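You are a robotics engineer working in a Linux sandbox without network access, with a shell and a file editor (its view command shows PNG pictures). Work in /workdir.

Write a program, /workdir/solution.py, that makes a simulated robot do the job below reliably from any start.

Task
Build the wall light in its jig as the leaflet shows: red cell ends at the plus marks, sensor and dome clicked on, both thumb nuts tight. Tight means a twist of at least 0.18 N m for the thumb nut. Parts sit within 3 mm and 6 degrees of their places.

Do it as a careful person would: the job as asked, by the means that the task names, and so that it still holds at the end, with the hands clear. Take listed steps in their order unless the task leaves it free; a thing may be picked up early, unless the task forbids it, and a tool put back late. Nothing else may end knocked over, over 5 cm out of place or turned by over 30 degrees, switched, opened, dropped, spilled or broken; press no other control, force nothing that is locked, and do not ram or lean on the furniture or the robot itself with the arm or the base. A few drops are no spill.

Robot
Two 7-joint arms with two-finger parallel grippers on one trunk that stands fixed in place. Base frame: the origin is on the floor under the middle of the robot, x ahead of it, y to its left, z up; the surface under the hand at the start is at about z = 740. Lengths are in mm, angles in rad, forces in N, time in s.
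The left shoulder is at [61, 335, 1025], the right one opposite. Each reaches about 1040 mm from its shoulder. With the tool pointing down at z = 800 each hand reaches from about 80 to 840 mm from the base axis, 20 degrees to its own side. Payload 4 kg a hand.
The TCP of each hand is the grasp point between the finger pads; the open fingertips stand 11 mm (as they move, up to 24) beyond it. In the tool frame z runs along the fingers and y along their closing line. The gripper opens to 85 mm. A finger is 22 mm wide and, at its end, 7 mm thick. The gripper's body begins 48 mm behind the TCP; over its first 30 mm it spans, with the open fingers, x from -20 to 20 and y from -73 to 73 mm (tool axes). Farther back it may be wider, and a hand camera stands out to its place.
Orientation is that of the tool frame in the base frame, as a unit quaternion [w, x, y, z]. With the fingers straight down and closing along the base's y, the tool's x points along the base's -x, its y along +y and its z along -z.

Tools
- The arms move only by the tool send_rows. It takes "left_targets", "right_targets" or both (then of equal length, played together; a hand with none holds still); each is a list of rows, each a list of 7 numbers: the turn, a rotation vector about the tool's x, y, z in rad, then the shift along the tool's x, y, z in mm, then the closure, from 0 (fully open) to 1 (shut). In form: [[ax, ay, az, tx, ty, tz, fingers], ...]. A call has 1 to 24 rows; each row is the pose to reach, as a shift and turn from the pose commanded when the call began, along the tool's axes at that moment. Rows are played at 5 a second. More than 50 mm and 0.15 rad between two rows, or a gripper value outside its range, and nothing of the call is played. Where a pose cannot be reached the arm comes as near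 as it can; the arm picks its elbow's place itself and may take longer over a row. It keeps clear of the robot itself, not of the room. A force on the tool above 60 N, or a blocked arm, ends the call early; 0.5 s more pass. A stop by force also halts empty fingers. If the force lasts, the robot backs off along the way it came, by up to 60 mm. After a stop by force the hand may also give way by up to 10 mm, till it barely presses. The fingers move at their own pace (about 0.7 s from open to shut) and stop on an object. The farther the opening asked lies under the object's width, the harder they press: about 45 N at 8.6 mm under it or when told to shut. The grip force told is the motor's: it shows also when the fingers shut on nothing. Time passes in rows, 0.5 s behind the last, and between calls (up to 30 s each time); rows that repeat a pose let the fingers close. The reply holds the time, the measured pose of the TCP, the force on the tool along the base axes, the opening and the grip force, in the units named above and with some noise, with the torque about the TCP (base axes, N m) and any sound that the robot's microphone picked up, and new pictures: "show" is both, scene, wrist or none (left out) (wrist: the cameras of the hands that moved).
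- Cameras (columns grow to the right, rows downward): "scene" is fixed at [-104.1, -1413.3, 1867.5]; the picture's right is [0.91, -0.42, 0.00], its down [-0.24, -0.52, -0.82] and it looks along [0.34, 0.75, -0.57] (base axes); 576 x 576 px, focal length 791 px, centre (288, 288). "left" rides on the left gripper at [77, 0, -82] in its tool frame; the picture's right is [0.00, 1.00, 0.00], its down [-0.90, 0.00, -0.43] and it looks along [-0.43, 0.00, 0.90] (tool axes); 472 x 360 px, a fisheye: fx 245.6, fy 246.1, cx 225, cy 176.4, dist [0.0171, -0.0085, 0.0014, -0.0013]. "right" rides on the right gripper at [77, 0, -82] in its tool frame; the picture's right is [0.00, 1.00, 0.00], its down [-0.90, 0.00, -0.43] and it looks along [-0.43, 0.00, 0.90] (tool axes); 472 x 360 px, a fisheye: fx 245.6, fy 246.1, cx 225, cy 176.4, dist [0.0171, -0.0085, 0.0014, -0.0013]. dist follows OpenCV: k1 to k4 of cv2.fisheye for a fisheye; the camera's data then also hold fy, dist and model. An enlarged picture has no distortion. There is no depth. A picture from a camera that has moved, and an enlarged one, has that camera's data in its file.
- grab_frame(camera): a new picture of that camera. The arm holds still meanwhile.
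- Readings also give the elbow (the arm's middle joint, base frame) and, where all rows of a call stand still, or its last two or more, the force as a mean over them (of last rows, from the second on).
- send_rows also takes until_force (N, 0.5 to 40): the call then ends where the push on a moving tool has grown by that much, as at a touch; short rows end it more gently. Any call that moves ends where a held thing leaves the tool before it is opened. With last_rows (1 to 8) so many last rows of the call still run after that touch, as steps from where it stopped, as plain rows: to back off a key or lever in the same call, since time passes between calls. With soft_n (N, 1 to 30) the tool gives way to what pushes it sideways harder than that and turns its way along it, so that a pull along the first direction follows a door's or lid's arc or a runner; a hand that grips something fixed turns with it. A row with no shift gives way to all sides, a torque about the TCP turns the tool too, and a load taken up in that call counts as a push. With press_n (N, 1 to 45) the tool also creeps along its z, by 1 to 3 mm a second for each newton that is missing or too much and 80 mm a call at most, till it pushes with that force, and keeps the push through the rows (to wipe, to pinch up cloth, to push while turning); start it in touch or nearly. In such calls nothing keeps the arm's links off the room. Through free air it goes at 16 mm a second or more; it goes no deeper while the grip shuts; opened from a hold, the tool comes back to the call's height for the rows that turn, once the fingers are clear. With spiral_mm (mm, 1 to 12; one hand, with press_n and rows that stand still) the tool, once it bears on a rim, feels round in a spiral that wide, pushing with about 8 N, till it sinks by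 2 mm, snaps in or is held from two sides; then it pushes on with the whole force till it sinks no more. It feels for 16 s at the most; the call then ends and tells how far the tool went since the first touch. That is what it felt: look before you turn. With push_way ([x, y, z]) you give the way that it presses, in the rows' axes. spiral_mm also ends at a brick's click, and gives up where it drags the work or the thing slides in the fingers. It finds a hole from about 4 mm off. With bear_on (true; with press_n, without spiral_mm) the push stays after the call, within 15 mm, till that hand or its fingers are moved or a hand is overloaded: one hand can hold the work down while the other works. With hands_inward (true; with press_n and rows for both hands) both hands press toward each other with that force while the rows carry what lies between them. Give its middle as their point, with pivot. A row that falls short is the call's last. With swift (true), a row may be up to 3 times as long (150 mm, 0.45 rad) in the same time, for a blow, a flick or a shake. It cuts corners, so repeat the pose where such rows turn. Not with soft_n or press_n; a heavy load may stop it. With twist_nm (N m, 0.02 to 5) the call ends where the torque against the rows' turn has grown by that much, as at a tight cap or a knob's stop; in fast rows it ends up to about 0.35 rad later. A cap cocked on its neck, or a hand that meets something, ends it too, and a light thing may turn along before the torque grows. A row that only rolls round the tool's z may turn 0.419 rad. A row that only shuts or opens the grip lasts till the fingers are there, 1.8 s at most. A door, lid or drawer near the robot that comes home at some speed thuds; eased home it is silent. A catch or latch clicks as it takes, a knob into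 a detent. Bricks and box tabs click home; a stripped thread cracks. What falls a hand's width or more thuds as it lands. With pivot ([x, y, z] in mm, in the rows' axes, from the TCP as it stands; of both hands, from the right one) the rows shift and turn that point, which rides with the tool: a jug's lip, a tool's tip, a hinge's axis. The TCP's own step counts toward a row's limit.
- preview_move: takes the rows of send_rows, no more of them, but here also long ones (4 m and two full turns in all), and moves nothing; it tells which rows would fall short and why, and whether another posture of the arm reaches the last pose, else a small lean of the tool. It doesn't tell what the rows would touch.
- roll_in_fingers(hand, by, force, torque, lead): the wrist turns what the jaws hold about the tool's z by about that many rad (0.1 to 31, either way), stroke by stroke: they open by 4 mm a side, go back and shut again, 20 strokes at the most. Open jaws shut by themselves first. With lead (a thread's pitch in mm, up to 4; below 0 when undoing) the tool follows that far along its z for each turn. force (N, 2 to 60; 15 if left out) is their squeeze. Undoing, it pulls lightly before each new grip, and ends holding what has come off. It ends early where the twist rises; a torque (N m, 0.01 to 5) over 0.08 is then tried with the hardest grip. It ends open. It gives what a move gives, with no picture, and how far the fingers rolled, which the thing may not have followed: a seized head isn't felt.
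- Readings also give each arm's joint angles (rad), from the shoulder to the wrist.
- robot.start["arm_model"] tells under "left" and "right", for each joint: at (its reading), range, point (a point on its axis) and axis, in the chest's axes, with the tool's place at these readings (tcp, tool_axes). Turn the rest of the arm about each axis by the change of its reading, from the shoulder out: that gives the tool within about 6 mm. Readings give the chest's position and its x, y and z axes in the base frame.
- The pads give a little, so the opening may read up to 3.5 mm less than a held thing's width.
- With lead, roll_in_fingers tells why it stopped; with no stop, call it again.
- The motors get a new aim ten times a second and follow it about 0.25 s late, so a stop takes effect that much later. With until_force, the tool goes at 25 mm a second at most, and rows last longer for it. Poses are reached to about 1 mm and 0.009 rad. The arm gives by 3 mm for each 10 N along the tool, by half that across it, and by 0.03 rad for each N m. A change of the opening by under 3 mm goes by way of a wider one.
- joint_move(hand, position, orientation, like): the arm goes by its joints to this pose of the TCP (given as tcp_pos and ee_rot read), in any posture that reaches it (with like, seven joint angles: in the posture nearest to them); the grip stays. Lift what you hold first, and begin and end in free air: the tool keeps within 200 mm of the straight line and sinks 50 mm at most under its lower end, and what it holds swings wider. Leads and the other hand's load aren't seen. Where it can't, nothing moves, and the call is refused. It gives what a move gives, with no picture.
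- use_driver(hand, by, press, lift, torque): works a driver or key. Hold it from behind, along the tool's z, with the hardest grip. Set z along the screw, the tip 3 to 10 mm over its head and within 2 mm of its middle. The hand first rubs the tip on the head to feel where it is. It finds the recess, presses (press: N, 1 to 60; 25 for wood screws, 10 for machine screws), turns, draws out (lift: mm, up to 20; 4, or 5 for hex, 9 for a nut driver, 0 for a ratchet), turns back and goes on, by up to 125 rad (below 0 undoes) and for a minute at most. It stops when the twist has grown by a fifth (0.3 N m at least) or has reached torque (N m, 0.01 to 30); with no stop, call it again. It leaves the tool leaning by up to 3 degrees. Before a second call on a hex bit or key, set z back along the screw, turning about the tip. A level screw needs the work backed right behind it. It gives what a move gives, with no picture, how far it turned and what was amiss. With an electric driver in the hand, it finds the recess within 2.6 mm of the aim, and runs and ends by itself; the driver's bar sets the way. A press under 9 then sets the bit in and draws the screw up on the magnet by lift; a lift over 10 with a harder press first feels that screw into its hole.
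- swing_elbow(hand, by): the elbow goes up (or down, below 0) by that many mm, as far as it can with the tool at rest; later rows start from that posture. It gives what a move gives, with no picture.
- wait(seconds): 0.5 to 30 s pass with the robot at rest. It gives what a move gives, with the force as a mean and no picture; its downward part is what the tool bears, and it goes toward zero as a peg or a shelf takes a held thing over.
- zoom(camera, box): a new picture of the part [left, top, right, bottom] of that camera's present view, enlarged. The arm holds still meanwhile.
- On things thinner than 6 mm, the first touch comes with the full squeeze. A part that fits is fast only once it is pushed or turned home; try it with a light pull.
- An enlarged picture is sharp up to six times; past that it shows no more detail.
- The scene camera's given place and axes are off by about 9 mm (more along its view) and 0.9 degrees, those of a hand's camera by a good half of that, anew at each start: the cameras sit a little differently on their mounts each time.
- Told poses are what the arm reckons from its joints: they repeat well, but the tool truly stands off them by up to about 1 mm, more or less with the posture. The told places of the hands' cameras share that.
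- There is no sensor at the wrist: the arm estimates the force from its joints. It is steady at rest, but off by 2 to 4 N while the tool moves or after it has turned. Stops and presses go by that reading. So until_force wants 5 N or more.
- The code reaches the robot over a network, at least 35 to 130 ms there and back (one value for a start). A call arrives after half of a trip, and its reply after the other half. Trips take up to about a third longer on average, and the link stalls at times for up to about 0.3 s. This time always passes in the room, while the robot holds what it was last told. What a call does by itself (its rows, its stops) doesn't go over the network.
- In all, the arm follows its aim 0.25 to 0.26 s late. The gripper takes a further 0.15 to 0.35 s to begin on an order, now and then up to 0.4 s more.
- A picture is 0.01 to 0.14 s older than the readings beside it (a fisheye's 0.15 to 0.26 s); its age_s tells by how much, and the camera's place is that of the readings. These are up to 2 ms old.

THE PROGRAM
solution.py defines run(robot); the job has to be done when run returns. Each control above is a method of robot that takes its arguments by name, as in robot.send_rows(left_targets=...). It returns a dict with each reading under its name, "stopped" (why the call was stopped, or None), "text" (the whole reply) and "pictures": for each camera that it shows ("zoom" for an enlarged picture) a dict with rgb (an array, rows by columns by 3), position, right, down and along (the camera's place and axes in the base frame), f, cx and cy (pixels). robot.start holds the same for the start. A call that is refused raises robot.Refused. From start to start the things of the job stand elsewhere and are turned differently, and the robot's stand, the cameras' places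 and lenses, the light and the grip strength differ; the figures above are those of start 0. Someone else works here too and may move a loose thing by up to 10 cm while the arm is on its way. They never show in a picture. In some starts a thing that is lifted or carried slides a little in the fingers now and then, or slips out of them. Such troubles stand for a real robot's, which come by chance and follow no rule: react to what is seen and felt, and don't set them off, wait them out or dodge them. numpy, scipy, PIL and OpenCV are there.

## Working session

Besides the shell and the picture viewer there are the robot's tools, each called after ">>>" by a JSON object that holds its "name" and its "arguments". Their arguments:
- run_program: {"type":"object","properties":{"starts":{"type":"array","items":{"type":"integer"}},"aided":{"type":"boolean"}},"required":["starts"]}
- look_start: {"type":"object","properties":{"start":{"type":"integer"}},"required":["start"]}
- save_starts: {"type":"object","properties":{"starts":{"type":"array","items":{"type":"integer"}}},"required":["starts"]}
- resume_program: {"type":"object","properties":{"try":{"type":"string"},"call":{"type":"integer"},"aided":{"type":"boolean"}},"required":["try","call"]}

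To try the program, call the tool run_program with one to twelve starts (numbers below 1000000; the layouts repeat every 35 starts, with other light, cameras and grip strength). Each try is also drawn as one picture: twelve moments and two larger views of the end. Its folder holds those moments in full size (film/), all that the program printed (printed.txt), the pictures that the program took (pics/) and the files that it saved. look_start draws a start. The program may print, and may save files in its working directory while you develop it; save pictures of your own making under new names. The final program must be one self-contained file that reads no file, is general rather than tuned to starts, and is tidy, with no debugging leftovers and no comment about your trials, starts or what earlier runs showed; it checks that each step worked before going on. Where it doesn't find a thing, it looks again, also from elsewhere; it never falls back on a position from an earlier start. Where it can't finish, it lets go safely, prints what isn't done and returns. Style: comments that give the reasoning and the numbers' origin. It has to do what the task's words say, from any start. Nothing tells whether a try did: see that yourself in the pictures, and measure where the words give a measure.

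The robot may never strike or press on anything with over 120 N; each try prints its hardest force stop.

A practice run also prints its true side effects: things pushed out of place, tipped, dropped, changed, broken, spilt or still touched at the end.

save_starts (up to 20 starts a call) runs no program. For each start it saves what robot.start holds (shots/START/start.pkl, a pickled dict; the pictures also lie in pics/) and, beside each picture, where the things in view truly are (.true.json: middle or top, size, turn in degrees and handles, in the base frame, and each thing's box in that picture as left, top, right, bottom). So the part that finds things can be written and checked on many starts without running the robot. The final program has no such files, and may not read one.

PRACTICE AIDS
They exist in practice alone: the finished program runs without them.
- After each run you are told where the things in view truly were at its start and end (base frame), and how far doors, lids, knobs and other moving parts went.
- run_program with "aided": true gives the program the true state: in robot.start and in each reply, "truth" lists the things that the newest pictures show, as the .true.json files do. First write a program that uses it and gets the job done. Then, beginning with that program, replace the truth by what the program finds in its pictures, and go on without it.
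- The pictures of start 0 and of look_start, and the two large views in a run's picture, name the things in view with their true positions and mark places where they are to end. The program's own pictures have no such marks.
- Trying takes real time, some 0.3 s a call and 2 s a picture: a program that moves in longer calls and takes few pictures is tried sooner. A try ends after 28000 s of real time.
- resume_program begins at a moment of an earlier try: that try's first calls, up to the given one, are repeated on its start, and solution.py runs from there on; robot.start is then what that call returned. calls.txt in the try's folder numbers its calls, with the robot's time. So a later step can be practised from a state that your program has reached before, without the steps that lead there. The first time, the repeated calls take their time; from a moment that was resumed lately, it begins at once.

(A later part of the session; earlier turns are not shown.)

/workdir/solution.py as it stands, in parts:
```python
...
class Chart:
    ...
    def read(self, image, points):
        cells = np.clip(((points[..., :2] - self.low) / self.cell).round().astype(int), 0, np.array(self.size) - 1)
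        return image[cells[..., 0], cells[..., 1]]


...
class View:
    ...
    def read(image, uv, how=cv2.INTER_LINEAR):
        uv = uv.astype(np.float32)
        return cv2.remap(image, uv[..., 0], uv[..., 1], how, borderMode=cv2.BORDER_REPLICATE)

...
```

```bash
cd /workdir; cat src/08_job.py
```

```text
# ----------------------------------------------------------------------------------------- the job

class Step(typing.NamedTuple):
    """A part, and where it sits on its carrier. `clicks` is how many parts are clicked on once it is."""
    kind: Kind
    carrier: Kind
    x: float
    z: float
    clicks: int = 0


STEPS = [Step(CASE, JIG, 0, 0),
         Step(BOARD, CASE, 104.8, 4), *[Step(CELL, CASE, x, 4) for x in BAYS],
         Step(STRIP, CASE, 0, 25),
         Step(SENSOR, STRIP, 0, 1.6, 1),
         *[Step(CUP, STRIP, x, 1.6) for x in sorted(LEDS)],
         *[Step(LENS, STRIP, x, 9.6) for x in (-65, 65)],
         Step(HOOD, STRIP, 0, -13),
         Step(DOME, HOOD, 0, 37, 2), *[Step(NUT, HOOD, x, 37) for x in STUDS]]
PITCH = 0.8  # of an M5 thread


class Job(Bench):
    def __init__(self, robot):
        super().__init__(robot)
        self.done, self.tight = {}, set()
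        self.trail = []  # where the part in hand has been
        self.disturbed = False  # whether something may have fallen on the lamp

    def seat(self, step):
        return self.carrier(step.carrier).pose @ flat(step.x, 0, step.z)

    def sits(self, thing, step):
        """Whether a thing is in its seat, with a margin to the 3 mm and 6 degrees asked, and fast if it has to be."""
        if thing.kind is not step.kind or self.call.clicks < step.clicks or step.kind is NUT and step not in self.tight:
            return False
        off = inv(nearest_alike(step.kind, self.seat(step), thing.pose)) @ thing.pose
        play = 5 if step.kind.radius > 100 else 2.5  # a long part shows less exactly, but it only goes down where it fits
        return norm(off[:2, 3]) < play and abs(off[2, 3]) < 2.5 and norm(turn_of(off)) < 0.085

    # ---- taking a part

    def free_spot(self, thing):
        """Poses on an empty bit of the mat in front of the jig, which both arms reach with ease."""
        kind, jig = thing.kind, self.carrier(JIG)
        yaws = (np.pi / 2, -np.pi / 2) if kind.radius > 100 else np.arange(12) * np.pi / 6
        spots = Chart((340, -160), np.array((jig.middle[0] - 100, 140)), 10).points(self.table).reshape(-1, 3)
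        outline = np.concatenate([apply(flat(yaw=yaw), kind.shape.edges[::15, 0]) for yaw in yaws])[:, :2]
        others = cKDTree(np.concatenate([other.points[:, :2] for other in self.fixed + self.loose if other is not thing]))
        room = others.query(spots[:, None, :2] + outline)[0].min(1)
        spot = spots[np.argmax(np.minimum(room, 50) - norm(spots - thing.middle, axis=1) / 50 - abs(spots[:, 1]) / 40)]
        return [flat(*spot, yaw) for yaw in yaws]

    def easiest(self, things, step):
        """(cost, one of these things, how to take it, where to put it down if it can't go straight to the seat)."""
        options = [(np.inf, None, None, None)]
        for stop_over in (False, True):
            for thing in things:
                if stop_over:
                    seats = self.free_spot(thing)
                elif thing.kind is step.kind and not tipped(thing.pose):
                    seats = alike(step.kind, self.seat(step))
                else:
                    continue
                spot = seats[0][:3, 3]
                plan = plan_grip(self.arms, thing, self.relief(thing.middle, thing), seats, self.relief(spot, thing), stop_over)
                if plan:
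                    doubt, detour = 10 * ramp(thing.score, 1.6, 1.2), 6 + 100 * (norm(spot - thing.middle) < 40)
                    options.append((plan.cost + doubt + detour * stop_over, thing, plan, seats if stop_over else None))
            if any(option[0] < (8 if step.kind.radius < 100 else 30) for option in options):
                break
        return min(options, key=lambda option: option[0])

    def choose(self, step):
        """The next move. What has fallen on the jig comes first, and so does what leaves the fingers no room."""
        strays = [thing for thing in self.loose
                  if self.carrier(JIG).covers(thing.middle) or thing.kind is step.kind and tipped(thing.pose)]
        things = sorted(strays, key=lambda thing: thing.points[:, 2].max())[-1:]
        best = _, first, plan, _ = self.easiest(things or [thing for thing in self.loose if thing.kind is step.kind], step)
        if first and self.relief(first.middle, first).crowding(plan.hand, plan.opening) > 15:
            fingers = apply(plan.hand, hand_points(round(plan.opening))[0])
            near = [thing for thing in self.loose if thing is not first and any(thing.covers(point, 2) for point in fingers)]
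            best = min(best, self.easiest(near, step), key=lambda option: option[0])
        return best[1:]

    def inspect(self, thing, plan):
        """Look at a thing from above its grip. True if it lies as planned."""
        arm, kind = plan.arm, thing.kind
        planned = thing.pose = plan.hand @ plan.hold.held
        view, level = arm.zoom(thing.points, 14), tilt_of(planned) < 0.03 and kind is not CELL
        turn = np.pi / kind.ways if kind in (BOARD, SENSOR) else 6 / kind.radius * bool(kind.ways)  # unsure from afar
        if level or kind is CELL:  # a cell may lie askew on its rack
            spread, spans = (9, 9, 2, 0.003, 0.003, turn) if level else (9, 9, 4, 0, 0.1, turn), (10, 10, 0, 0, 0, turn)
        else:
            spread, spans = (2, 2, 2, 0.03, 0.03, 0.03), (3, 3, 3, 0, 0, 0)
        at, support = self.measure(view, thing, spread, spans)
        if kind.radius > 100:
            thing.pose = fit_lengthwise([arm.frame()], kind.shape, at, self.covers(thing))[0]
            at, support = self.measure(view, thing, (1, *spread[1:]), (2, 2, 0, 0, 0, 0.01))
        if support < SHOWS * clarity(kind, at) or not right_colour([view], kind, at):
            self.mistaken.append(Thing(kind, planned))
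            raise Failed(f'the {kind.name} is not where it was seen')
        thing.pose, thing.score = view.at_height(at, planned[2, 3]) if level else at, 2.5
        return norm(apply(thing.pose, kind.corners) - apply(planned, kind.corners), axis=1).max() < 7

    def reach_for(self, thing, plan):
        arm, hand = plan.arm, thing.pose @ inv(plan.hold.held)
        if not close(arm.aim, hand, np.inf, 0.1):
            arm.move(raised(hand, HOVER - 15))
        if all(arm.lower(hand, 9) > 3 for _ in range(2)):  # far out, the force reading alone may stop it once
            arm.shunned.append(hand)
            raise Failed(f'the fingers met something above the {thing.kind.name}')
        return hand

    def rake(self, thing, plan):
        """Draw a lens sideways: toward the hand, or away from the jig if it lies upside down."""
        arm, hand = plan.arm, self.reach_for(thing, plan)
        toward = thing.middle - self.carrier(JIG).middle if rolled_over(plan.hold.held) else -hand[:3, 2]
        way = unit(thing.pose[:3, 1] * (1, 1, 0) * (thing.pose[:2, 1] @ toward[:2]))
        arm.play([pose(way * distance) @ hand for distance in range(5, 60, 5)], until_force=8)
        thing.pose = pose(way * ((arm.pose - hand)[:3, 3] @ way - 5)) @ thing.pose  # the fingers began 5 mm behind it
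        arm.move(pose(5 * UP - 6 * way) @ arm.aim)
        arm.let_go()

    def pick(self, thing, plan):
        arm, kind, hold = plan.arm, thing.kind, plan.hold
        hand = self.reach_for(thing, plan)
        arm.set_opening(hold.grip.width - 9)  # the full squeeze
        if abs(arm.width - hold.grip.width) > 4.5:
            arm.shunned.append(hand)
            raise Failed(f'the fingers closed to {arm.width:.0f} mm where the {kind.name} was')
        stray = inv(arm.pose) @ hand
        thing.pose = arm.pose @ flat(y=-stray[1, 3]) @ stray @ hold.held  # the fingers centre it
        if not tipped(thing.pose):
            view = arm.zoom(thing.points, 6)
            spread = (2, 0.5, 1, 0.01 * (kind is not CELL), 0.005, 0.03 * bool(kind.ways))
            at, support = self.measure(view, thing, spread, (5, 1, 0, 0, 0, 0) if hold.proper else (9, 5, 0, 0, 0, 5 / kind.radius))
            if support < 0.5 * SHOWS:  # it is dark between the fingers
                raise Failed(f'the {kind.name} does not show between the fingers as it should')
            thing.pose = view.at_height(at, thing.pose[2, 3])
        arm.load, arm.held = thing, inv(arm.pose) @ thing.pose

    def carry(self, arm, goal, descend=True):
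        """Take the load to a goal, or to as low above it as is safe from all sides."""
        poses = plan_carry(arm, goal, self.relief(arm.pose[:3, 3] / 2 + goal[:3, 3] / 2, arm.load, 700))
        if descend or poses[-1][2, 3] < goal[2, 3]:
            poses += plumb(poses[-1], goal[2, 3])
        try:
            arm.go(poses)
        finally:
            reached = np.argmin([norm(at[:3, 3] - arm.pose[:3, 3]) for at in poses])
            self.trail += [(at @ arm.held)[:3, 3] for at in poses[:reached + 1]]
            arm.load.pose = arm.pose @ arm.held

    def hand_over(self, giver):
        """Pass a part that has rolled over to the other hand, which takes it from its top. Gives that arm."""
        taker, = (arm for arm in self.arms if arm is not giver)
        thing, grip = giver.load, GRIPS[giver.load.kind]
        held = holds(thing.kind)[0].held @ flat(grip.slide * np.sign(inv(giver.held)[0, 3]))
        angle, yaw = (np.pi - tilt_of(giver.held)) / 2, 0 if grip.slide else np.pi / 4  # side by side, or else crosswise

        def facing(arm, share):
            """From pointing down (0) to pointing at the spot where the hands meet (1)."""
            spot = 400, arm.sign * 150 * (1 - share) - 60, self.table + 150
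            return hand_pose(spot, yaw, (-arm.sign * share * angle, 0, 0)) @ flat(z=-65 * share)

        def lean(arm, end):
            now = norm(lean_and_yaw(arm.aim)[0]) / angle
            for share in np.linspace(now, end, int(abs(end - now) * angle / 0.45) + 2)[1:]:  # in stages, to keep the elbow up
                arm.lift_elbow(50)
                arm.go(arm.line(arm.aim, facing(arm, share), 20, 0.12))
        self.carry(giver, facing(giver, 0))
        taker.asked = grip.width + 18
        self.travel(taker, facing(taker, 0))
        try:
            for arm in (taker, giver):
                lean(arm, 1)
            goal = pose((giver.pose @ giver.held - taker.aim @ held)[:3, 3]) @ taker.aim
            taker.move(goal @ flat(z=-55))
            taker.play(taker.line(taker.aim, goal, 5, 0.1) + [goal], until_force=9)
            taker.set_opening(grip.width - 9)
            if abs(taker.width - grip.width) < 2:
                giver.load, taker.load, taker.held = None, thing, held
        finally:
            for arm in sorted(self.arms, key=lambda arm: arm.load is not None):
                if not arm.load or arm.empty:
                    arm.load = None
                    arm.set_opening(grip.width + 12)
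                arm.move(arm.aim @ flat(z=-55))
            for arm in self.arms:
                lean(arm, 0)
        if not taker.load:
            raise Failed(f'the {taker.side} hand did not get hold of the {thing.kind.name}')
        self.park(giver)
        return taker

    def put_down(self, arm, spots):
        """Set the load on the mat. True if it stands on its foot then."""
        thing, spot = arm.load, spots[0][:3, 3]
        if rolled_over(arm.held):
            arm = self.hand_over(arm)
        _, hand = plan_setting(arm, thing.kind, arm.held, arm.width, arm.pose, spots, self.relief(spot, thing))
        self.carry(arm, raised(hand, 20))
        arm.lower(hand, 6, past=1)
        thing.pose = hand @ arm.held
        arm.let_go()
        if tilt_of(thing.pose) > 0.6:  # with less it falls back
            return False
        thing.pose = flat(*thing.pose[:2, 3], self.table, yaw_of(thing.pose))
        return True

    # ---- seating a part

    def see_seat(self, view, step, part):
        """Measure a step's carrier, which has a little play on its own seat. Gives the view's error, as `register` does."""
        error, carrier = self.register(view, self.seat(step)[:3, 3], part), self.carrier(step.carrier)
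        for below in (below for below in self.done if below.kind is step.carrier):
            middle = nearest_alike(below.kind, self.seat(below), carrier.pose)
            at, support = fit([view], below.kind.shape, middle, (0.7, 0.7, 0.3, 0, 0, 0.004), (1.3, 1.3, 0, 0, 0, 0), self.covers(carrier))
            if support > 0.6 * SHOWS:
                carrier.pose = raised(at, middle[2, 3] - at[2, 3])
        return error

    def aim(self, arm, step):
        """Bring the part near its seat and measure both from one spot, so that the errors of arm and camera
        cancel. Gives the hand's pose that seats the part."""
        thing, kind, seat = arm.load, step.kind, self.seat(step)
        _, hand = plan_setting(arm, kind, arm.held, arm.width, arm.pose, alike(kind, seat), self.relief(seat[:3, 3], thing))
        above = raised(hand, GRIPS[kind].entry + 20)
        spot = apply(seat, [(x, y, 0) for x in np.linspace(-1, 1, 15) * (kind.radius + 10) for y in (-27, 27)])
        if kind.radius > 40:  # a long part would hide its seat, so it is held to one side
            sides = [flat((100 if kind is HOOD else 85) * side, -kind.radius / 3 * np.sign(hand[1, 0])) @ above for side in BOTH]
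            self.carry(arm, min(sides, key=lambda at: arm.strain(at) + abs(at[0, 3] - arm.pose[0, 3]) / 100), False)
            views = [arm.zoom(thing.points, 8), arm.zoom(spot, 15)]
        else:
            self.carry(arm, above)
            views = [arm.zoom(np.r_[thing.points, spot], 4)]
        self.check_hold(arm, views[0], 8)
        error, seat = self.see_seat(views[-1], step, thing), self.seat(step)
        if kind is NUT:  # the stud has play in the hood's hole
            seat = fit(views, STUD.shape, seat, (0.7, 0.7, 0, 0, 0, 0), (1.5, 1.5, 0, 0, 0, 0), [(NUT.shape, thing.pose)])[0]
        return nearest_alike(kind, views[-1].at_height(error @ seat, seat[2, 3]), thing.pose) @ inv(arm.held)

    def check_hold(self, arm, view, doubt):
        """Measure the part in the hand, whose ends may have slid by `doubt` mm. Its depth and pitch show poorly,
        so they are kept unless it clearly has."""
        thing, kind = arm.load, arm.load.kind
        roll, turn = kind is not CELL, 0.03 * bool(kind.ways)
        thing.pose = arm.pose @ arm.held @ flat(yaw=0 if kind.ways else yaw_of(inv(arm.held)))
        kept, support = self.measure(view, thing, (1, 0.5, 1, 0.005 * roll, 0.005, turn), None)
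        # It can only slide along the pads and swivel between them.
        order = [0, 1, 2, 3, 4, 5] if abs(thing.pose[:3, 1] @ arm.pose[:3, 1]) > 0.7 else [1, 0, 2, 4, 3, 5]
        slid, better = self.measure(view, thing, np.take((5, 1, 5, 0.05 * roll, 0.2, turn), order),
                                    np.take((10, 1, 7, 0, doubt / (kind.radius + 15), 0), order))
        if max(support, better) < 0.8 * SHOWS:
            raise Failed(f'the {kind.name} does not show in the hand as it should')
        height = np.clip(thing.pose[2, 3], kept[2, 3] - 0.8, kept[2, 3] + 0.8)  # its size tells its depth to 0.4 mm
        margin = 0.1 + norm((slid - kept)[:3, 3]) / 60  # after a long slide, the old pose would hardly fit at all
        thing.pose = slid if better > support + margin else view.at_height(kept, height)
        arm.held = inv(arm.pose) @ thing.pose

    def insert(self, arm, step, hand, radius):
        """Lower the part into its seat. Where it catches on a rim, lift it a little and try round about,
        first along the camera's view, where the aim is least sure."""
        arm.move(raised(hand, arm.aim[2, 3] - hand[2, 3]))
        ring = apply(flat(yaw=yaw_of(hand)), disc(2 * radius, 0, n=6))[[3, 0, 2, 5, 4, 1]]
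        goals = [hand, hand] + [pose(shift) @ hand for shift in ring]
        goals += [hand @ flat(yaw=side * radius / step.kind.radius) for side in BOTH if step.kind.ways]
        gap = None
        for k, goal in enumerate(goals):
            # A nut slides down the stud's tip to 5 mm above the hood. For the rest, rims leave gaps of 4 mm
            # or more, and a small gap that stays whichever way the part is shifted is the arm's own error.
            allowed = 7.5 if step.kind is NUT else min(1.7 + 0.4 * k, 3.3)
            if gap and step.kind is STRIP:  # it has 0.5 mm of play on the studs' shanks: slide it over their shoulders
                arm.play(arm.line(raised(arm.aim, -1.5), raised(goal, gap - 1.5), 0.5, 0.004))
            elif gap:
                arm.move(raised(goal, gap + 2.5))
            gap = arm.lower(goal, 9 if step.clicks else 7, past=5 if step.clicks else 2)
            if step.kind is NUT and gap < allowed:  # on the very edge of the tip it dips and springs back
                gap = arm.lower(goal, 7)
            if self.call.clicks < step.clicks and gap < allowed:  # it is in, so it is safe to press harder
                gap = arm.lower(goal, 18, past=10)
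            if arm.empty or (self.call.clicks >= step.clicks if step.clicks else gap < allowed):
                return True
        # A part that caught at one end has swivelled in the fingers: lift it well clear, and see how it hangs.
        arm.go(plumb(arm.aim, hand[2, 3] + 1.5 * GRIPS[step.kind].entry + 15, 10))
        arm.load.pose = arm.pose @ arm.held
        self.check_hold(arm, arm.zoom(arm.load.points, 20), 8 + GRIPS[step.kind].entry / 2)
        return False

    def screw(self, arm, step):
        """Run the nut down till it is tight, which takes some 38 rad. Then add a margin, as far as the pads hold."""
        arm.load = None  # from here on it must not be lifted: the lamp would come with it
        self.tight.discard(step)
        for _ in range(6):
            why = arm.roll(31, torque=0.21, lead=PITCH)
            if 'twist' in why:
                arm.roll(0.4, torque=0.3)
                self.tight.add(step)
                return
            if 'nothing' in why:
                break
        raise Failed(f"the nut did not come tight: {why or 'it turns on and on'}")

    def look_at_seat(self, arm, thing, step):
        """Measure a part and its carrier in one close-up. True if the part shows there."""
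        kind, thing.pose = step.kind, nearest_alike(step.kind, self.seat(step), thing.pose)
        view = arm.zoom(thing.points, 18)
        self.see_seat(view, step, thing)
        spread = (2, 2, 1, 0.03 * (kind is not CELL), 0.03, 0.05 * bool(kind.ways))
        thing.pose, support = self.measure(view, thing, spread, (3, 3, 1, 0, 0, 0))
        return support > SHOWS

    def place(self, arm, step):
        thing, seat = arm.load, self.seat(step)
        if step.kind is NUT and close(thing.pose, seat, 8, np.inf):  # it is on its thread, and may be cocked
            arm.load = None
            arm.roll(-np.pi)
        elif not any(self.insert(arm, step, self.aim(arm, step), radius) for radius in (0.8, 1.6)):
            raise Failed(f'the {step.kind.name} does not go into its seat')
        self.trail.append(seat[:3, 3])
        thing.pose = arm.pose @ arm.held
        if step.kind is NUT and not (arm.load and arm.empty):
            self.screw(arm, step)
            thing.pose = self.seat(step)
        arm.let_go()
        if not self.look_at_seat(arm, thing, step):
            raise Failed(f'the {step.kind.name} does not show in its seat')

    # ---- mishaps

    def recover(self, arm, thing):
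        """Set down what is still in the hand, and look anew at where and how the part lies."""
        self.disturbed |= any(self.carrier(JIG).covers(spot, thing.kind.radius) for spot in self.trail)
        if arm.load and not arm.empty:
            with contextlib.suppress(Failed):
                self.put_down(arm, self.free_spot(thing))
        if arm.load and not arm.empty:
            arm.lower(raised(arm.aim, self.table - thing.points[:, 2].min()), 6)
        arm.let_go()
        self.find_again(thing, self.trail)

    def find_again(self, thing, trail):
        self.loose.remove(thing)
        self.search_for(thing.kind, trail)

    def undo(self, step):
        """Count a part as loose again, with all that lies on it."""
        thing = self.done[step]
        for other in STEPS[STEPS.index(step):]:
            upper = self.done.get(other)
            if upper and (upper.covers(thing.middle) or thing.covers(upper.middle)):
                if other in self.tight or self.call.clicks >= other.clicks > 0:
                    raise Stuck(f'the {step.kind.name} is out of place, and the {other.kind.name} is already fast')
                self.fixed.remove(upper)
                self.loose.append(self.done.pop(other))

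    def review(self):
        """After a fall on the lamp, see whether the parts that lie open are still in their seats."""
        self.disturbed = False
        for step, thing in list(self.done.items()):
            above = [self.done[other] for other in STEPS[STEPS.index(step) + 1:] if other in self.done]
            if step.kind in (BOARD, CELL, CUP, LENS) and not any(other.covers(thing.middle) for other in above):
                if not (self.look_at_seat(self.look_down(thing.middle), thing, step) and self.sits(thing, step)):
                    print(f'A {step.kind.name} has left its seat.')
                    self.undo(step)
                    self.find_again(thing, [thing.middle])

    def attempt(self, step):
        """Move one thing, toward getting this step done."""
        if self.disturbed and not any(self.carrier(JIG).covers(thing.middle) for thing in self.loose):
            self.review()
            return
        thing, plan, spots = self.choose(step)
        if not thing:
            self.loose = [thing for thing in self.loose if thing.kind is not step.kind]
            self.search_for(step.kind, [])
            return
        self.clear_of(plan.arm)
        plan.arm.asked, self.trail = plan.opening, [thing.middle]
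        self.travel(plan.arm, raised(plan.hand, HOVER))
        try:
            if not self.inspect(thing, plan):
                return
            if plan.hold.grip is RAKE:
                self.rake(thing, plan)
                return
            self.pick(thing, plan)
            if not spots:
                self.place(plan.arm, step)
            elif not self.put_down(plan.arm, spots):
                self.find_again(thing, [thing.middle])
        except Failed as trouble:
            print(f'Trying again: {trouble}.')
            self.recover(next((arm for arm in self.arms if arm.load), plan.arm), thing)

    def next_step(self):
        for step in STEPS:
            if step in self.done and self.call.clicks < step.clicks:
                print(f'The {step.kind.name} has popped off.')
                self.undo(step)
            if step not in self.done:
                thing = next((thing for thing in self.loose if self.sits(thing, step)), None)
                if not thing:
                    return step
                self.loose.remove(thing)
                self.fixed.append(thing)
                self.done[step] = thing
        return None

    def build(self):
        self.survey()
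        tries = dict.fromkeys(STEPS, 0)
        while step := self.next_step():
            tries[step] += 1
            if tries[step] > 14:
                raise Stuck(f'the {step.kind.name} would not go in place')
            try:
                self.attempt(step)
            except Failed as trouble:
                print(f'Trying again: {trouble}.')

    def withdraw(self):
        for arm in self.arms:
            with contextlib.suppress(Failed, Stuck):
                if arm.load:
                    self.put_down(arm, self.free_spot(arm.load))
            with contextlib.suppress(Failed):
                self.park(arm)


def run(robot):
    job = Job(robot)
    try:
        job.build()
        print('The wall light is built.')
    except (Failed, Stuck) as trouble:
        print(f'Giving up: {trouble}. Not done:', ', '.join(step.kind.name for step in STEPS if step not in job.done))
    job.withdraw()
```

```bash
cd /workdir; cat src/07_bench.py src/06_plan.py
```

```text
# --------------------------------------------------------------------------------------- the bench

SHOWS = 0.3  # in a close-up a thing's edges get a support of 0.45 to 0.8 where it is, and up to 0.2 by chance


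class Bench:
    """What lies where, and the looks that it takes to know."""

    def __init__(self, robot):
        self.call = Link(robot)
        self.arms = [Arm(self.call, robot.start, side) for side in ('left', 'right')]
        self.table = 740.0
        self.chart = Chart((180, -660), (1060, 720), 2)  # all that the hands can reach
        self.room_map, self.foreign = np.full(self.chart.size, 1000.0), np.zeros(self.chart.size, bool)
        self.fixed, self.loose = [], []
        self.mistaken = []  # things that a close-up didn't bear out

    def carrier(self, kind):
        return next(thing for thing in self.fixed if thing.kind is kind)

    def relief(self, spot, but=None, half=200):
        things = [thing for thing in self.fixed + self.loose if thing is not but]
        return Relief(things, spot, half, self.table, self.room)

    def room(self, points):
        """How far points are from the walls and from the leaflet, which leans back by over 0.6 of its height."""
        return self.chart.read(self.room_map, points - np.clip(points[..., 2:] - self.table, 0, 100) * (0.6, 0, 0))

    def covers(self, thing):
        """What may hide a thing from a camera."""
        return [(other.kind.shape, other.pose) for other in self.fixed + self.loose if other is not thing
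                and other.pose[2, 3] + other.kind.height > thing.pose[2, 3] + 2
                and norm(other.middle - thing.middle) < other.kind.radius + thing.kind.radius + 30]

    def measure(self, view, thing, spread, spans):
        """A thing's pose in a close-up, and the support that it has there."""
        at, support = fit([view], thing.kind.shape, thing.pose, spread, spans, self.covers(thing))
        if thing.kind is CELL:
            (plus, minus), = view.read(view.rgb, view.project(apply(at, [(26, 0, 18), (-26, 0, 18)]))[None]) @ (1, -1, 0)
            at = at @ flat(yaw=np.pi * (minus > max(plus, 0) + 25))  # the edges hardly tell which end is red
        return at, support

    def register(self, view, spot, part):
        """Correct a view's pose so that the jig and all that is seated in it, behind a loose part, show where they are
        known to be. Together they can't be taken for each other. Gives the error of arm and camera at that spot."""
        lamp, known = Shape(), flat(*spot)
        for thing in self.fixed:
            lamp.include(thing.kind.shape, inv(known) @ thing.pose)
        seen, support = fit([view], lamp, known, (2, 2, 1, 0.002, 0.002, 0.008), (5, 5, 1.5, 0, 0, 0), [(part.kind.shape, part.pose)])
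        if support < 0.6 * SHOWS:
            raise Failed('the lamp does not show in its jig as it should')
        error = seen @ inv(known)
        view.pose, view.hand = inv(error) @ view.pose, inv(error) @ view.hand
        return error

    def travel(self, arm, goal):
        arm.go(plan_travel(arm, goal, self.table + 118, self.room), swift=True)  # the fingertips pass 25 mm over the studs

    def park(self, arm):
        rest = hand_pose((400, 430 * arm.sign, self.table + 150), -0.3 * arm.sign)
        with contextlib.suppress(Failed):
            if not close(arm.pose, rest, 30, 1):
                self.travel(arm, rest)
        if not close(arm.pose, rest, 30, 1):
            arm.untangle(rest)
        elif arm.tangled:
            with contextlib.suppress(Failed):
                arm.untangle(rest)

    def clear_of(self, arm):
        """Get an arm ready to move, with the other one out of its way."""
        for other in self.arms:
            if other is not arm or arm.tangled:
                self.park(other)

    def look_with_both(self, x, y, z, yaw, opening):
        routes = {}
        for arm in self.arms:
            arm.asked = opening
            routes[arm] = arm.line(arm.aim, hand_pose((x, arm.sign * y, z), -arm.sign * yaw), 60, 0.3)
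        count = max(map(len, routes.values())) + 2
        reply = self.call('send_rows', swift=True, show='wrist', **{
            f'{arm.side}_targets': arm.rows(poses + poses[-1:] * (count - len(poses))) for arm, poses in routes.items()})
        for arm, poses in routes.items():
            arm.follow(reply, poses[-1])
        return [arm.view(reply['pictures'][arm.side]) for arm in self.arms]

    def survey(self):
        """Look over the whole bench, find how the cameras truly sit on the hands, and list the things."""
        rounds = [[arm.first_view for arm in self.arms], self.look_with_both(400, 300, 990, 2.9, 0)]
        pads = [arm.zoom(apply(arm.pose @ PAD_SIDE, PADS.edges[:, 0]), 14) for arm in self.arms]
        for arm, close_up in zip(self.arms, pads):
            arm.mount = mount_from_pads(close_up)
        rounds.append(self.look_with_both(670, 410, 960, 1.7, 85))

        def find(wanted):
            for pair in rounds:
                for arm, view in zip(self.arms, pair):
                    view.pose = view.hand @ arm.mount
            return find_things(sum(rounds, []), wanted, self.chart, self.table)
        for x, y, yaw in ((670, 170, 1.9), (520, 200, 1.2), (400, 250, 0.5)):
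            rounds.append(self.look_with_both(x, y, 960, yaw, 85))
            jigs = [jig for jig in find({JIG: 1}) if jig.score > 1.2]
            if jigs:
                break
        else:
            raise Stuck('the jig is nowhere to be seen')
        for arm, mount in zip(self.arms, calibrate([arm.mount for arm in self.arms], pads, rounds, jigs[0].pose)):
            arm.mount = mount
        found = find(KIT) + jigs
        for kind, count in KIT.items():
            (self.loose if kind in GRIPS else self.fixed).extend([thing for thing in found if thing.kind is kind][:count])
        jig = self.carrier(JIG)
        jig.pose = min(alike(JIG, jig.pose), key=lambda at: at[1, 0])  # the leaflet has the board's bay on the right
        for cell, rack in itertools.product(self.loose, self.fixed):
            if cell.kind is CELL and rack.kind is RACK and rack.covers(cell.middle, 5):
                cell.pose = raised(cell.pose, 4)
        self.map_room(sum(rounds, []))

    def map_room(self, views):
        """What is neither mat nor a known thing is not for this job: a neighbour's kit lies at one end of the bench.
        If it is large and runs off the back of the chart, it is a leaflet's stand or a wall."""
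        other = (colours(top_view(views, self.chart, self.table))['mat'] < 0.5).astype(np.uint8)
        ours = np.zeros_like(other)
        for thing in self.fixed + self.loose:
            self.chart.fill(ours, apply(thing.pose, thing.kind.corners + 8 * np.sign(thing.kind.corners)), thing.score > 1.4)
        patches = cv2.connectedComponents(cv2.morphologyEx(other & ~ours, cv2.MORPH_OPEN, np.ones((25, 25))))[1]
        beyond = self.chart.points(0)[..., 0] > 350  # nearer than this the views have gaps
        tall = np.isin(patches, patches[-1]) & (patches > 0) & beyond
        self.room_map = self.chart.cell * (ndimage.distance_transform_edt(~tall) - ndimage.distance_transform_edt(tall))
        other[ndimage.distance_transform_edt(1 - ours) * self.chart.cell < 40] = 0  # tall things smear in a top view
        self.foreign = (cv2.dilate(cv2.erode(other, None), None, iterations=6) > 0) & beyond

    def look_down(self, spot, earlier=()):
        """Bring a camera over a spot, well away from where the earlier views were taken. Gives its arm."""
        def cost(option):
            arm, hand = option
            eye = (hand @ arm.mount)[:3, 3]
            return (arm.strain(hand) + turning(arm, arm.aim, hand) + norm(hand[:3, 3] - arm.aim[:3, 3]) / 300
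                    + 6 * norm(hand[:2, 2]) + 20 * ramp(self.room(hand[:3, 3]), 130, 60)
                    + sum(15 * ramp(norm(eye - view.pose[:3, 3]), 130, 30) for view in earlier))
        arm, hand = min(((arm, hand_pose((*spot[:2], self.table), yaw, lean * np.cross(unit(spot - arm.shoulder), UP))
                          @ flat(25, 0, -200)) for arm in self.arms for yaw in np.arange(12) * np.pi / 6
                         for lean in (0, 0.25, 0.5)), key=cost)
        if cost((arm, hand)) > 40:
            raise Failed('no hand can look at that spot')
        self.clear_of(arm)
        arm.asked = 85
        self.travel(arm, hand)
        return arm

    def examine(self, kind, spot):
        """Look at a spot from two sides for a thing of this kind that isn't known yet, however it lies."""
        relief = self.relief(spot)
        top = self.table - relief.clearance(np.r_[spot[:2], self.table], 25)
        heights = np.arange(self.table + 1, min(top, self.table + 58) + min(kind.radius, 35), 3)
        spot, views = np.r_[spot[:2], heights.mean()], []
        for _ in range(2):
            arm = self.look_down(spot, views)
            views.append(arm.zoom(spot[None], kind.radius + 45) if kind.radius < 100 else arm.frame())
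        doubt = 4 + kind.radius / 50

        def possible(thing):
            """It rests on something, and is not a known thing, someone else's, or one twice looked for there in vain.
            A long part may lie across the strip's rests, or across something that has been moved."""
            points = np.r_[thing.points, apply(thing.pose, kind.corners)]
            known, mistaken = (sum(0.5 < other.kind.radius / kind.radius < 2 and norm(other.middle - thing.middle) < 8
                                   for other in others) for others in (self.fixed + self.loose, self.mistaken))
            foreign = self.chart.read(self.foreign, thing.middle) and (tilt_of(thing.pose) > 0.2 or thing.score < 1.9)
            sunk = points[:, 2].min() < self.table - doubt or self.room(thing.middle) < -5
            afloat = relief.clearance(points, 2).min() > doubt + 14 * (kind.radius > 100)
            on_edge = kind is STRIP and abs(thing.pose[2, 2]) < 0.17  # seen so, it would fit any straight line
            return not (known or mistaken > 1 or foreign or sunk or afloat or on_edge)
        thing = locate(views, kind, spot, heights, self.covers(Thing(kind, flat(*spot[:2], self.table))), possible)
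        if not thing:
            return None
        if kind is CELL and abs(thing.pose[2, 0]) < 0.9:  # its roll about its own axis is no matter
            along = thing.pose[:3, 0]
            across = unit(np.cross(UP, along))
            thing.pose = pose(thing.middle, np.c_[along, across, np.cross(along, across)]) @ flat(z=-9)
        underside = apply(thing.pose, kind.corners * (1, 1, 0))[:, 2] - self.table
        if underside.mean() < 2.5 and underside.max() < doubt:  # it stands on the mat
            thing.pose = flat(*thing.middle[:2], self.table, yaw_of(thing.pose))
        return thing

    def keep_up(self, found):
        """Someone else works here too: a loose thing that shows near its place, and not in it, has been moved."""
        def matched(thing, others):
            return any(norm(other.middle - thing.middle) < 10 for other in others)
        for new in found:
            gone = [old for old in self.loose if old.kind is new.kind and close(old.pose, new.pose, 130, 4) and not matched(old, found)]
            if gone and new.score > 1.6 and not matched(new, self.fixed + self.loose):
                gone[0].pose = new.pose

    def search_for(self, kind, trail):
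        """Find a thing that has gone astray: along its trail, then all over the mat, then on jig and rack."""
        jig = self.carrier(JIG)
        trail = np.array(trail[::-1] or [jig.middle])

        def thinned(spots, distance):
            kept = []
            for spot in spots:
                if all(norm((spot - other)[:2]) > distance for other in kept):
                    kept.append(spot)
                    yield spot

        def nearest_first(spots):
            return sorted(spots, key=lambda spot: norm((trail - spot)[:, :2], axis=1).min())

        def on_the_mat(middle):
            try:
                view, chart = self.look_down(middle).frame(), Chart(middle - 230, middle + 230, 2)
            except Failed:
                return []
            things = self.fixed + self.loose
            found = find_things([view], {sort: KIT[sort] for sort in (kind, *(old.kind for old in self.loose))}, chart, self.table)
            self.keep_up([new for new in found if new.kind is not kind])
            upright = [new.middle for new in found if new.kind is kind and new.score > 1.3
                       and not any(old.kind is not RACK and old.covers(new.middle) for old in things)]
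            strange = [spot for spot in strange_spots(view, kind, things, chart, self.table) if not self.chart.read(self.foreign, spot)]
            return nearest_first(spot for spot in upright + strange if spot[1] > self.chart.low[1] and self.room(spot) > 0)

        def suspects():
            far = []
            for middle in thinned(trail, 170):
                for spot in on_the_mat(middle):
                    if norm((trail - spot)[:, :2], axis=1).min() < 115:
                        yield spot
                    else:
                        far.append(spot)
            yield from (spot for spot in trail if any(thing.covers(spot, 10) for thing in self.fixed + self.loose))
            yield from far
            lamp = nearest_first(apply(jig.pose, [(x, 0, 0) for x in range(-125, 126, 50)]))
            yield from lamp if any(jig.covers(spot, 40) for spot in trail[:-1]) else ()
            for middle in nearest_first(np.array([(x, y, self.table) for x in (360, 680) for y in range(-450, 560, 250)])):
                yield from on_the_mat(middle)
            yield from lamp
            yield from (apply(rack.pose, (x, y, 0)) for rack in self.fixed if rack.kind is RACK for x in (-45, 0, 45) for y in (-20, 20))
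        for spot in itertools.islice(thinned(suspects(), 22 + kind.radius / 4), 40):
            with contextlib.suppress(Failed):
                thing = self.examine(kind, spot)
                if thing:
                    self.loose.append(thing)
                    return
        raise Stuck(f'a {kind.name} is nowhere to be seen')


# ---------------------------------------------------------------------------------- choosing a grip

HOVER = 55  # a part is looked at from so far above the gripping pose
LEAN = 0.6  # with more lean than this the hand's camera would come down on the bench


@functools.cache
def hand_points(width):
    """Points on the fingers, and on the underside of the body, the camera and the box across from it."""
    inner, tip = width / 2, tip_reach(width)
    sections = [(0, 11, 7), (4, 11, 7), (8, 11, 13), (14, 11, 13), (22, 11, 13), (30, 11, 14), (37, 19.5, 22), (45, 19.5, 31)]
    fingers = [(x, side * (inner + y), tip - back) for back, half, thick in sections for side in BOTH
               for x in np.linspace(-half, half, 7) for y in np.linspace(0, thick, 4)]
    body = [(x, y, -48) for x in np.linspace(-20, 20, 5) for y in np.linspace(-1, 1, 13) * max(62, inner + 31)]
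    body += [(side * x, y, -64) for side in BOTH for x in range(35, 105, 11) for y in range(-24, 25, 12)]
    return np.array(fingers), np.array(body, float)


class Relief:
    """The heights of things round a spot, to tell how near a hand comes to them. `room` tells for points
    how far they are from the leaflet and the walls."""

    def __init__(self, things, spot, half, table, room):
        self.chart, self.table, self.room = Chart(spot[:2] - half, spot[:2] + half, 1), table, room
        self.heights = {0: np.full(self.chart.size, table, np.float32)}
        solids = [apply(thing.pose, solid[2]) for thing in things for solid in thing.kind.shape.solids]
        for corners in sorted(solids, key=lambda corners: corners[:, 2].max()):
            self.chart.fill(self.heights[0], corners, corners[:, 2].max())

    def clearance(self, points, margin):
        """How far each point is above all that lies within a margin of it."""
        if margin not in self.heights:
            ring = cv2.getStructuringElement(cv2.MORPH_ELLIPSE, (2 * margin + 1,) * 2)
            self.heights[margin] = cv2.dilate(self.heights[0], ring)
        return points[..., 2] - self.chart.read(self.heights[margin], points)

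    def crowding(self, hand, width):
        """0 with room to spare, a few when it gets tight, 30 or more where the hand would hit something."""
        fingers, body = (apply(hand, points) for points in hand_points(round(width)))
        fingers[:, 2] = np.maximum(fingers[:, 2], self.table)  # they may touch the mat
        depths = np.array([max(-self.clearance(fingers, margin).min(), 0) for margin in (0, 2, 6)])
        return (ramp(depths, 0, 1.5) @ (30, 3, 1) + depths[0] + 0.1 * depths[1]
                + 40 * (self.clearance(body, 6).min() < 5)
                + 40 * ramp(self.room(np.r_[fingers, body]).min(), 8, -25) ** 2)


def alike(kind, at):
    """The poses in which a thing looks the same."""
    count = kind.ways or 24
    return [at @ flat(yaw=2 * np.pi * k / count) for k in range(count)]


def nearest_alike(kind, at, other):
    yaw = yaw_of(inv(at) @ other)
    return at @ flat(yaw=yaw - wrap(yaw, 2 * np.pi / kind.ways) if kind.ways else yaw)


class Hold(typing.NamedTuple):
    """One way to hold a part."""
    cost: float
    grip: Grip
    held: np.ndarray  # the part's pose in the tool frame
    proper: bool  # whether the part can be seated this way


@functools.cache
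def holds(kind):
    """The ways to hold a part, the plainest first."""
    usual, found = GRIPS[kind], []

    def add(grip, cost, yaw, pitch, roll=0, spot=(0, 0), aside=0, beyond=None):
        at = flat(*spot, grip.middle, yaw) @ pose(turn=(0, pitch, 0)) @ pose(turn=(roll, 0, 0)) @ DOWN
        # Leaning lowers a corner of a fingertip, so the hand rises by as much.
        drop = 10 * abs(at[2, 0]) + (grip.width / 2 + 4) * abs(at[2, 1])
        beyond = (grip.middle - grip.tips - drop) / -at[2, 2] if beyond is None else beyond
        proper = grip in (usual, SOCKET) and abs(pitch) <= (0.01 if kind is NUT else LEAN)  # a nut turns about the tool's z
        hand = at @ flat(aside, 0, beyond - tip_reach(grip.width))
        body = apply(hand, hand_points(round(grip.width))[1])
        if not ((body > kind.corners.min(0) - 3) & (body < kind.corners.max(0) + 3)).all(1).any():
            found.append(Hold(cost, grip, inv(hand), proper))
    for yaw in {CASE: (0, np.pi), CELL: (0, np.pi), BOARD: (0, np.pi / 2)}.get(kind, (0,)):
        for pitch in np.linspace(-LEAN, LEAN, 13):
            cost = 8 * abs(pitch) + 12 * pitch ** 2
            for slide, roll in itertools.product({0, usual.slide, -usual.slide}, set(np.linspace(-1, 1, 7) * usual.roll)):
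                add(usual, cost + 2 * bool(slide) + 40 * abs(roll), yaw, pitch, roll, (slide, 0))
            for side in BOTH:
                if kind is CASE:
                    add(STUD_BLOCK, cost + 10, yaw + np.pi / 2, pitch, spot=(side * STUDS[0], 0))
                if kind is STRIP:
                    add(SOCKET, cost + 8 + 2 * side, (1 + side) * np.pi / 4, pitch)
                if kind is LENS and side * pitch < -0.25:  # fingers that lean over the far edge keep it from tipping
                    add(RAKE, cost + 5, np.pi / 2, pitch, spot=(0, 33 * side))
            if kind in (CELL, LENS):  # with the very tips, where a finger would stand on the jig's plate
                add(usual._replace(tips=6.5), cost + 8, yaw, pitch)
        if kind.radius < 40:  # from the side or from below, for a part that has tipped over
            for pitch, side, aside, beyond in itertools.product(np.arange(0.65, 2.7, 0.1), BOTH, (0, 6, -6), (6, 3.5, 1)):
                add(usual, 9 + 10 * pitch + abs(aside) / 6 - beyond / 2, yaw, side * pitch, aside=aside, beyond=beyond)
        if not kind.ways:  # straight from below, to be handed over
            add(usual, 12, yaw, np.pi, beyond=4)
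        if kind is LENS:  # by its middle cone, if it is upside down
            add(RAKE, 25, yaw, np.pi, beyond=-3)
        for (roll, grip), side in itertools.product(TURNED.get(kind, {}).items(), BOTH):
            add(grip, 12, yaw, 0, roll, (side * grip.slide, 0), beyond=grip.tips - grip.middle)
    return sorted(found, key=lambda hold: hold.cost)


def rolled_over(held):
    """Whether a part is held from straight below, or by its top and bottom: then it takes both hands to right it."""
    return max(held[2, 2], abs(held[1, 2])) > 0.99


class Plan(typing.NamedTuple):
    cost: float
    arm: Arm
    hand: np.ndarray  # the tool's pose at the grip
    opening: float
    hold: Hold


def turning(arm, start, goal):
    """A small cost for turning the hand, which takes time."""
    first, last = (arm.bearing(at) + arm.twist(at) for at in (start, goal))
    return 0.3 * abs(last - first)


def plan_setting(arm, kind, held, width, start, seats, relief):
    """(cost, the tool's pose) to set down a part held this way. Of a tipped part, as far upright as the lean allows."""
    options = []
    for at in seats:
        hand = at @ inv(held)
        lean, yaw = lean_and_yaw(hand)
        if norm(lean) > LEAN + 0.04 and kind.radius < 40:
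            hand = hand_pose((0, 0, 0), yaw, LEAN * unit(lean))
            points = apply(hand, np.r_[apply(held, kind.corners), hand_points(round(width + 5))[0]])
            hand[:3, 3] = at[:3, 3] - (*(hand @ held)[:2, 3], points[:, 2].min())
        cost = arm.strain(raised(hand, GRIPS[kind].entry + 20))
        if cost < np.inf:
            cost += relief.crowding(hand, width + 5) + turning(arm, start, hand)
        options.append((cost, hand))
    return min(options, key=lambda option: option[0])


def plan_grip(arms, thing, around, seats, at_seat, stop_over):
    """The easiest way to take a thing such that the same hand can set it on a seat, or None.
    For a stop-over on the mat, any grip will do."""
    kind, best = thing.kind, None
    for hold in holds(kind):
        if best and hold.cost > best.cost:
            break
        for arm in arms if hold.proper or stop_over else ():
            if arm.sign * hold.held[1, 2] < -0.9:  # its top would face away from the other hand
                continue
            options, width = [], hold.grip.width
            for at in alike(kind, thing.pose):
                hand = at @ inv(hold.held)
                strain = max(arm.strain(hand), arm.strain(raised(hand, HOVER)))
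                if strain < np.inf and apply(hand, hand_points(round(width))[0])[:, 2].min() > around.table - 1.5:
                    cost, shut = strain + turning(arm, arm.pose, hand), around.crowding(hand, width)
                    options += [(cost + max(shut, around.crowding(hand, width + spare)) + 8 / spare, hand, width + spare)
                                for spare in (18, 10, 6)]
            if options:
                cost, hand, opening = min(options, key=lambda option: option[0])
                cost += hold.cost + (0 if rolled_over(hold.held) else plan_setting(arm, kind, hold.held, width, hand, seats, at_seat)[0])
                if cost < (best.cost if best else np.inf):
                    best = Plan(cost, arm, hand, opening, hold)
    return best


def cheapest_way(points, cost, start, end):
    """The way from one of these points to another, through neighbours, with the least summed cost."""
    a, b = cKDTree(points).query_pairs(32, output_type='ndarray').T
    graph = sparse.coo_matrix(((norm(points[a] - points[b], axis=1) + 0.1) * (cost[a] + cost[b]), (a, b)), (len(points),) * 2)
    following, way = sparse.csgraph.dijkstra(graph, False, end, True)[1], [start]
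    while way[-1] != end:
        way.append(following[way[-1]])
    return points[way]


def plan_way(arm, goal, z, extent, room, step, turn, toll=lambda spots: 0):
    """Poses at height z, at most `step` and `turn` apart, that lead to above the goal. All that moves (`extent`,
    in the tool frame) keeps off the leaflet and the walls, also as it turns; `toll` is a cost for passing over a spot."""
    angle, turned = arm.turning_to(goal)
    ends = np.array([arm.aim[:3, 3], goal[:3, 3]]) * (1, 1, 0)
    spots = np.r_[ends, Chart(ends.min(0) - 200, ends.max(0) + 200, 14).points(0).reshape(-1, 3)]
    layers = int(angle / 0.2) + 1  # the turn is a third axis of the grid
    hands = [turned((0, 0, z), k / layers) for k in range(layers + 1)]
    free = np.array([room(spots[:, None] + apply(hand, extent)).min(1) for hand in hands])
    stretch = np.array([arm.stretch(spots + z * UP, hand[:3, 2]) for hand in hands])
    points = (spots + 14 * np.arange(layers + 1)[:, None, None] * UP).reshape(-1, 3)
    cost = (1 + toll(spots) + np.minimum(6 * stretch, 50) + 3 * ramp(free, 50, 20) + 100 * ramp(free, 20, -60)).ravel()
    way = cheapest_way(points, cost, 0, layers * len(spots) + 1) / (1, 1, 14 * layers)
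    moves = abs(np.diff(way, axis=0))
    rows = np.r_[0, np.cumsum(np.maximum(norm(moves[:, :2], axis=1) / step, angle * moves[:, 2] / turn) + 1e-3)]
    samples = [np.interp(np.linspace(0, rows[-1], int(rows[-1]) + 2), rows, values) for values in way.T]
    return np.array([turned((x, y, z), share) for x, y, share in zip(*samples)])


def hull_points(points):
    """Some points that stand for all these, seen from along z: the outermost one in each square of 25 mm."""
    points = points[np.argsort(-norm(points[:, :2], axis=1))]
    return points[np.unique(points[:, :2] // 25, axis=0, return_index=True)[1]]


def plan_travel(arm, goal, height, room):
    """Swift poses for an empty hand: up to a height, across, and down. Swift rows cut corners unless repeated."""
    first, last = (raised(at, max(height - at[2, 3], 0)) for at in (arm.aim, goal))
    extent, across = hull_points(hand_points(85)[1]), arm.line(first, last, 60, 0.3)
    free = room(apply(np.array([first] + across), extent)).min(1)
    if free.min() < min(free[0], free[-1], 20) - 5:
        across = list(plan_way(arm, last, last[2, 3] / 2 + first[2, 3] / 2, extent, room, 45, 0.3))
    return plumb(arm.aim, first[2, 3]) + [first] + across + [last] + plumb(last, goal[2, 3]) + [goal]


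def plan_carry(arm, goal, relief):
    """Poses that take the load to above the goal. It stays low, and a small one over the bare mat as long
    as it can, so that it comes to no harm and does none if it slips."""
    kind = arm.load.kind
    extent = np.concatenate([apply(arm.held, np.r_[kind.corners, kind.shape.edges[::4, 0]]), *hand_points(round(arm.width))])
    hands = plan_way(arm, goal, relief.table + 45, hull_points(extent), relief.room, 26, 0.14,
                     lambda spots: 5 * (kind.radius < 100) * ramp(relief.clearance(spots + relief.table * UP, 25), 0, -40))
    swept = apply(hands, extent)
    # 23 mm clears every small part, even one that has been moved since it was seen.
    rises = np.maximum(9 - relief.clearance(swept, 14), relief.table + 23 - swept[..., 2]).max(1)
    rises = ndimage.grey_dilation(rises, structure=[-90, -60, -30, 0, 0, 0, -30, -60, -90], mode='nearest')
    return plumb(arm.aim, hands[0, 2, 3] + rises[0]) + [raised(hand, rise) for hand, rise in zip(hands, rises)]
```

```bash
cd /workdir; python - <<'E'
p='src/08_job.py'
s=open(p).read()
a="""rims leave gaps of 4 mm
            # or more, and a small gap"""
b="""rims leave gaps of over
            # 3 mm, and a small gap"""
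assert a in s
s=s.replace(a,b)
open(p,'w').write(s)
E
cp -r src src_v2_051; cd dev; python build.py hook.py; cd ..; python -c "import ast;ast.parse(open('solution.py').read())"; wc -l solution.py
```

```text
2071 solution.py
```

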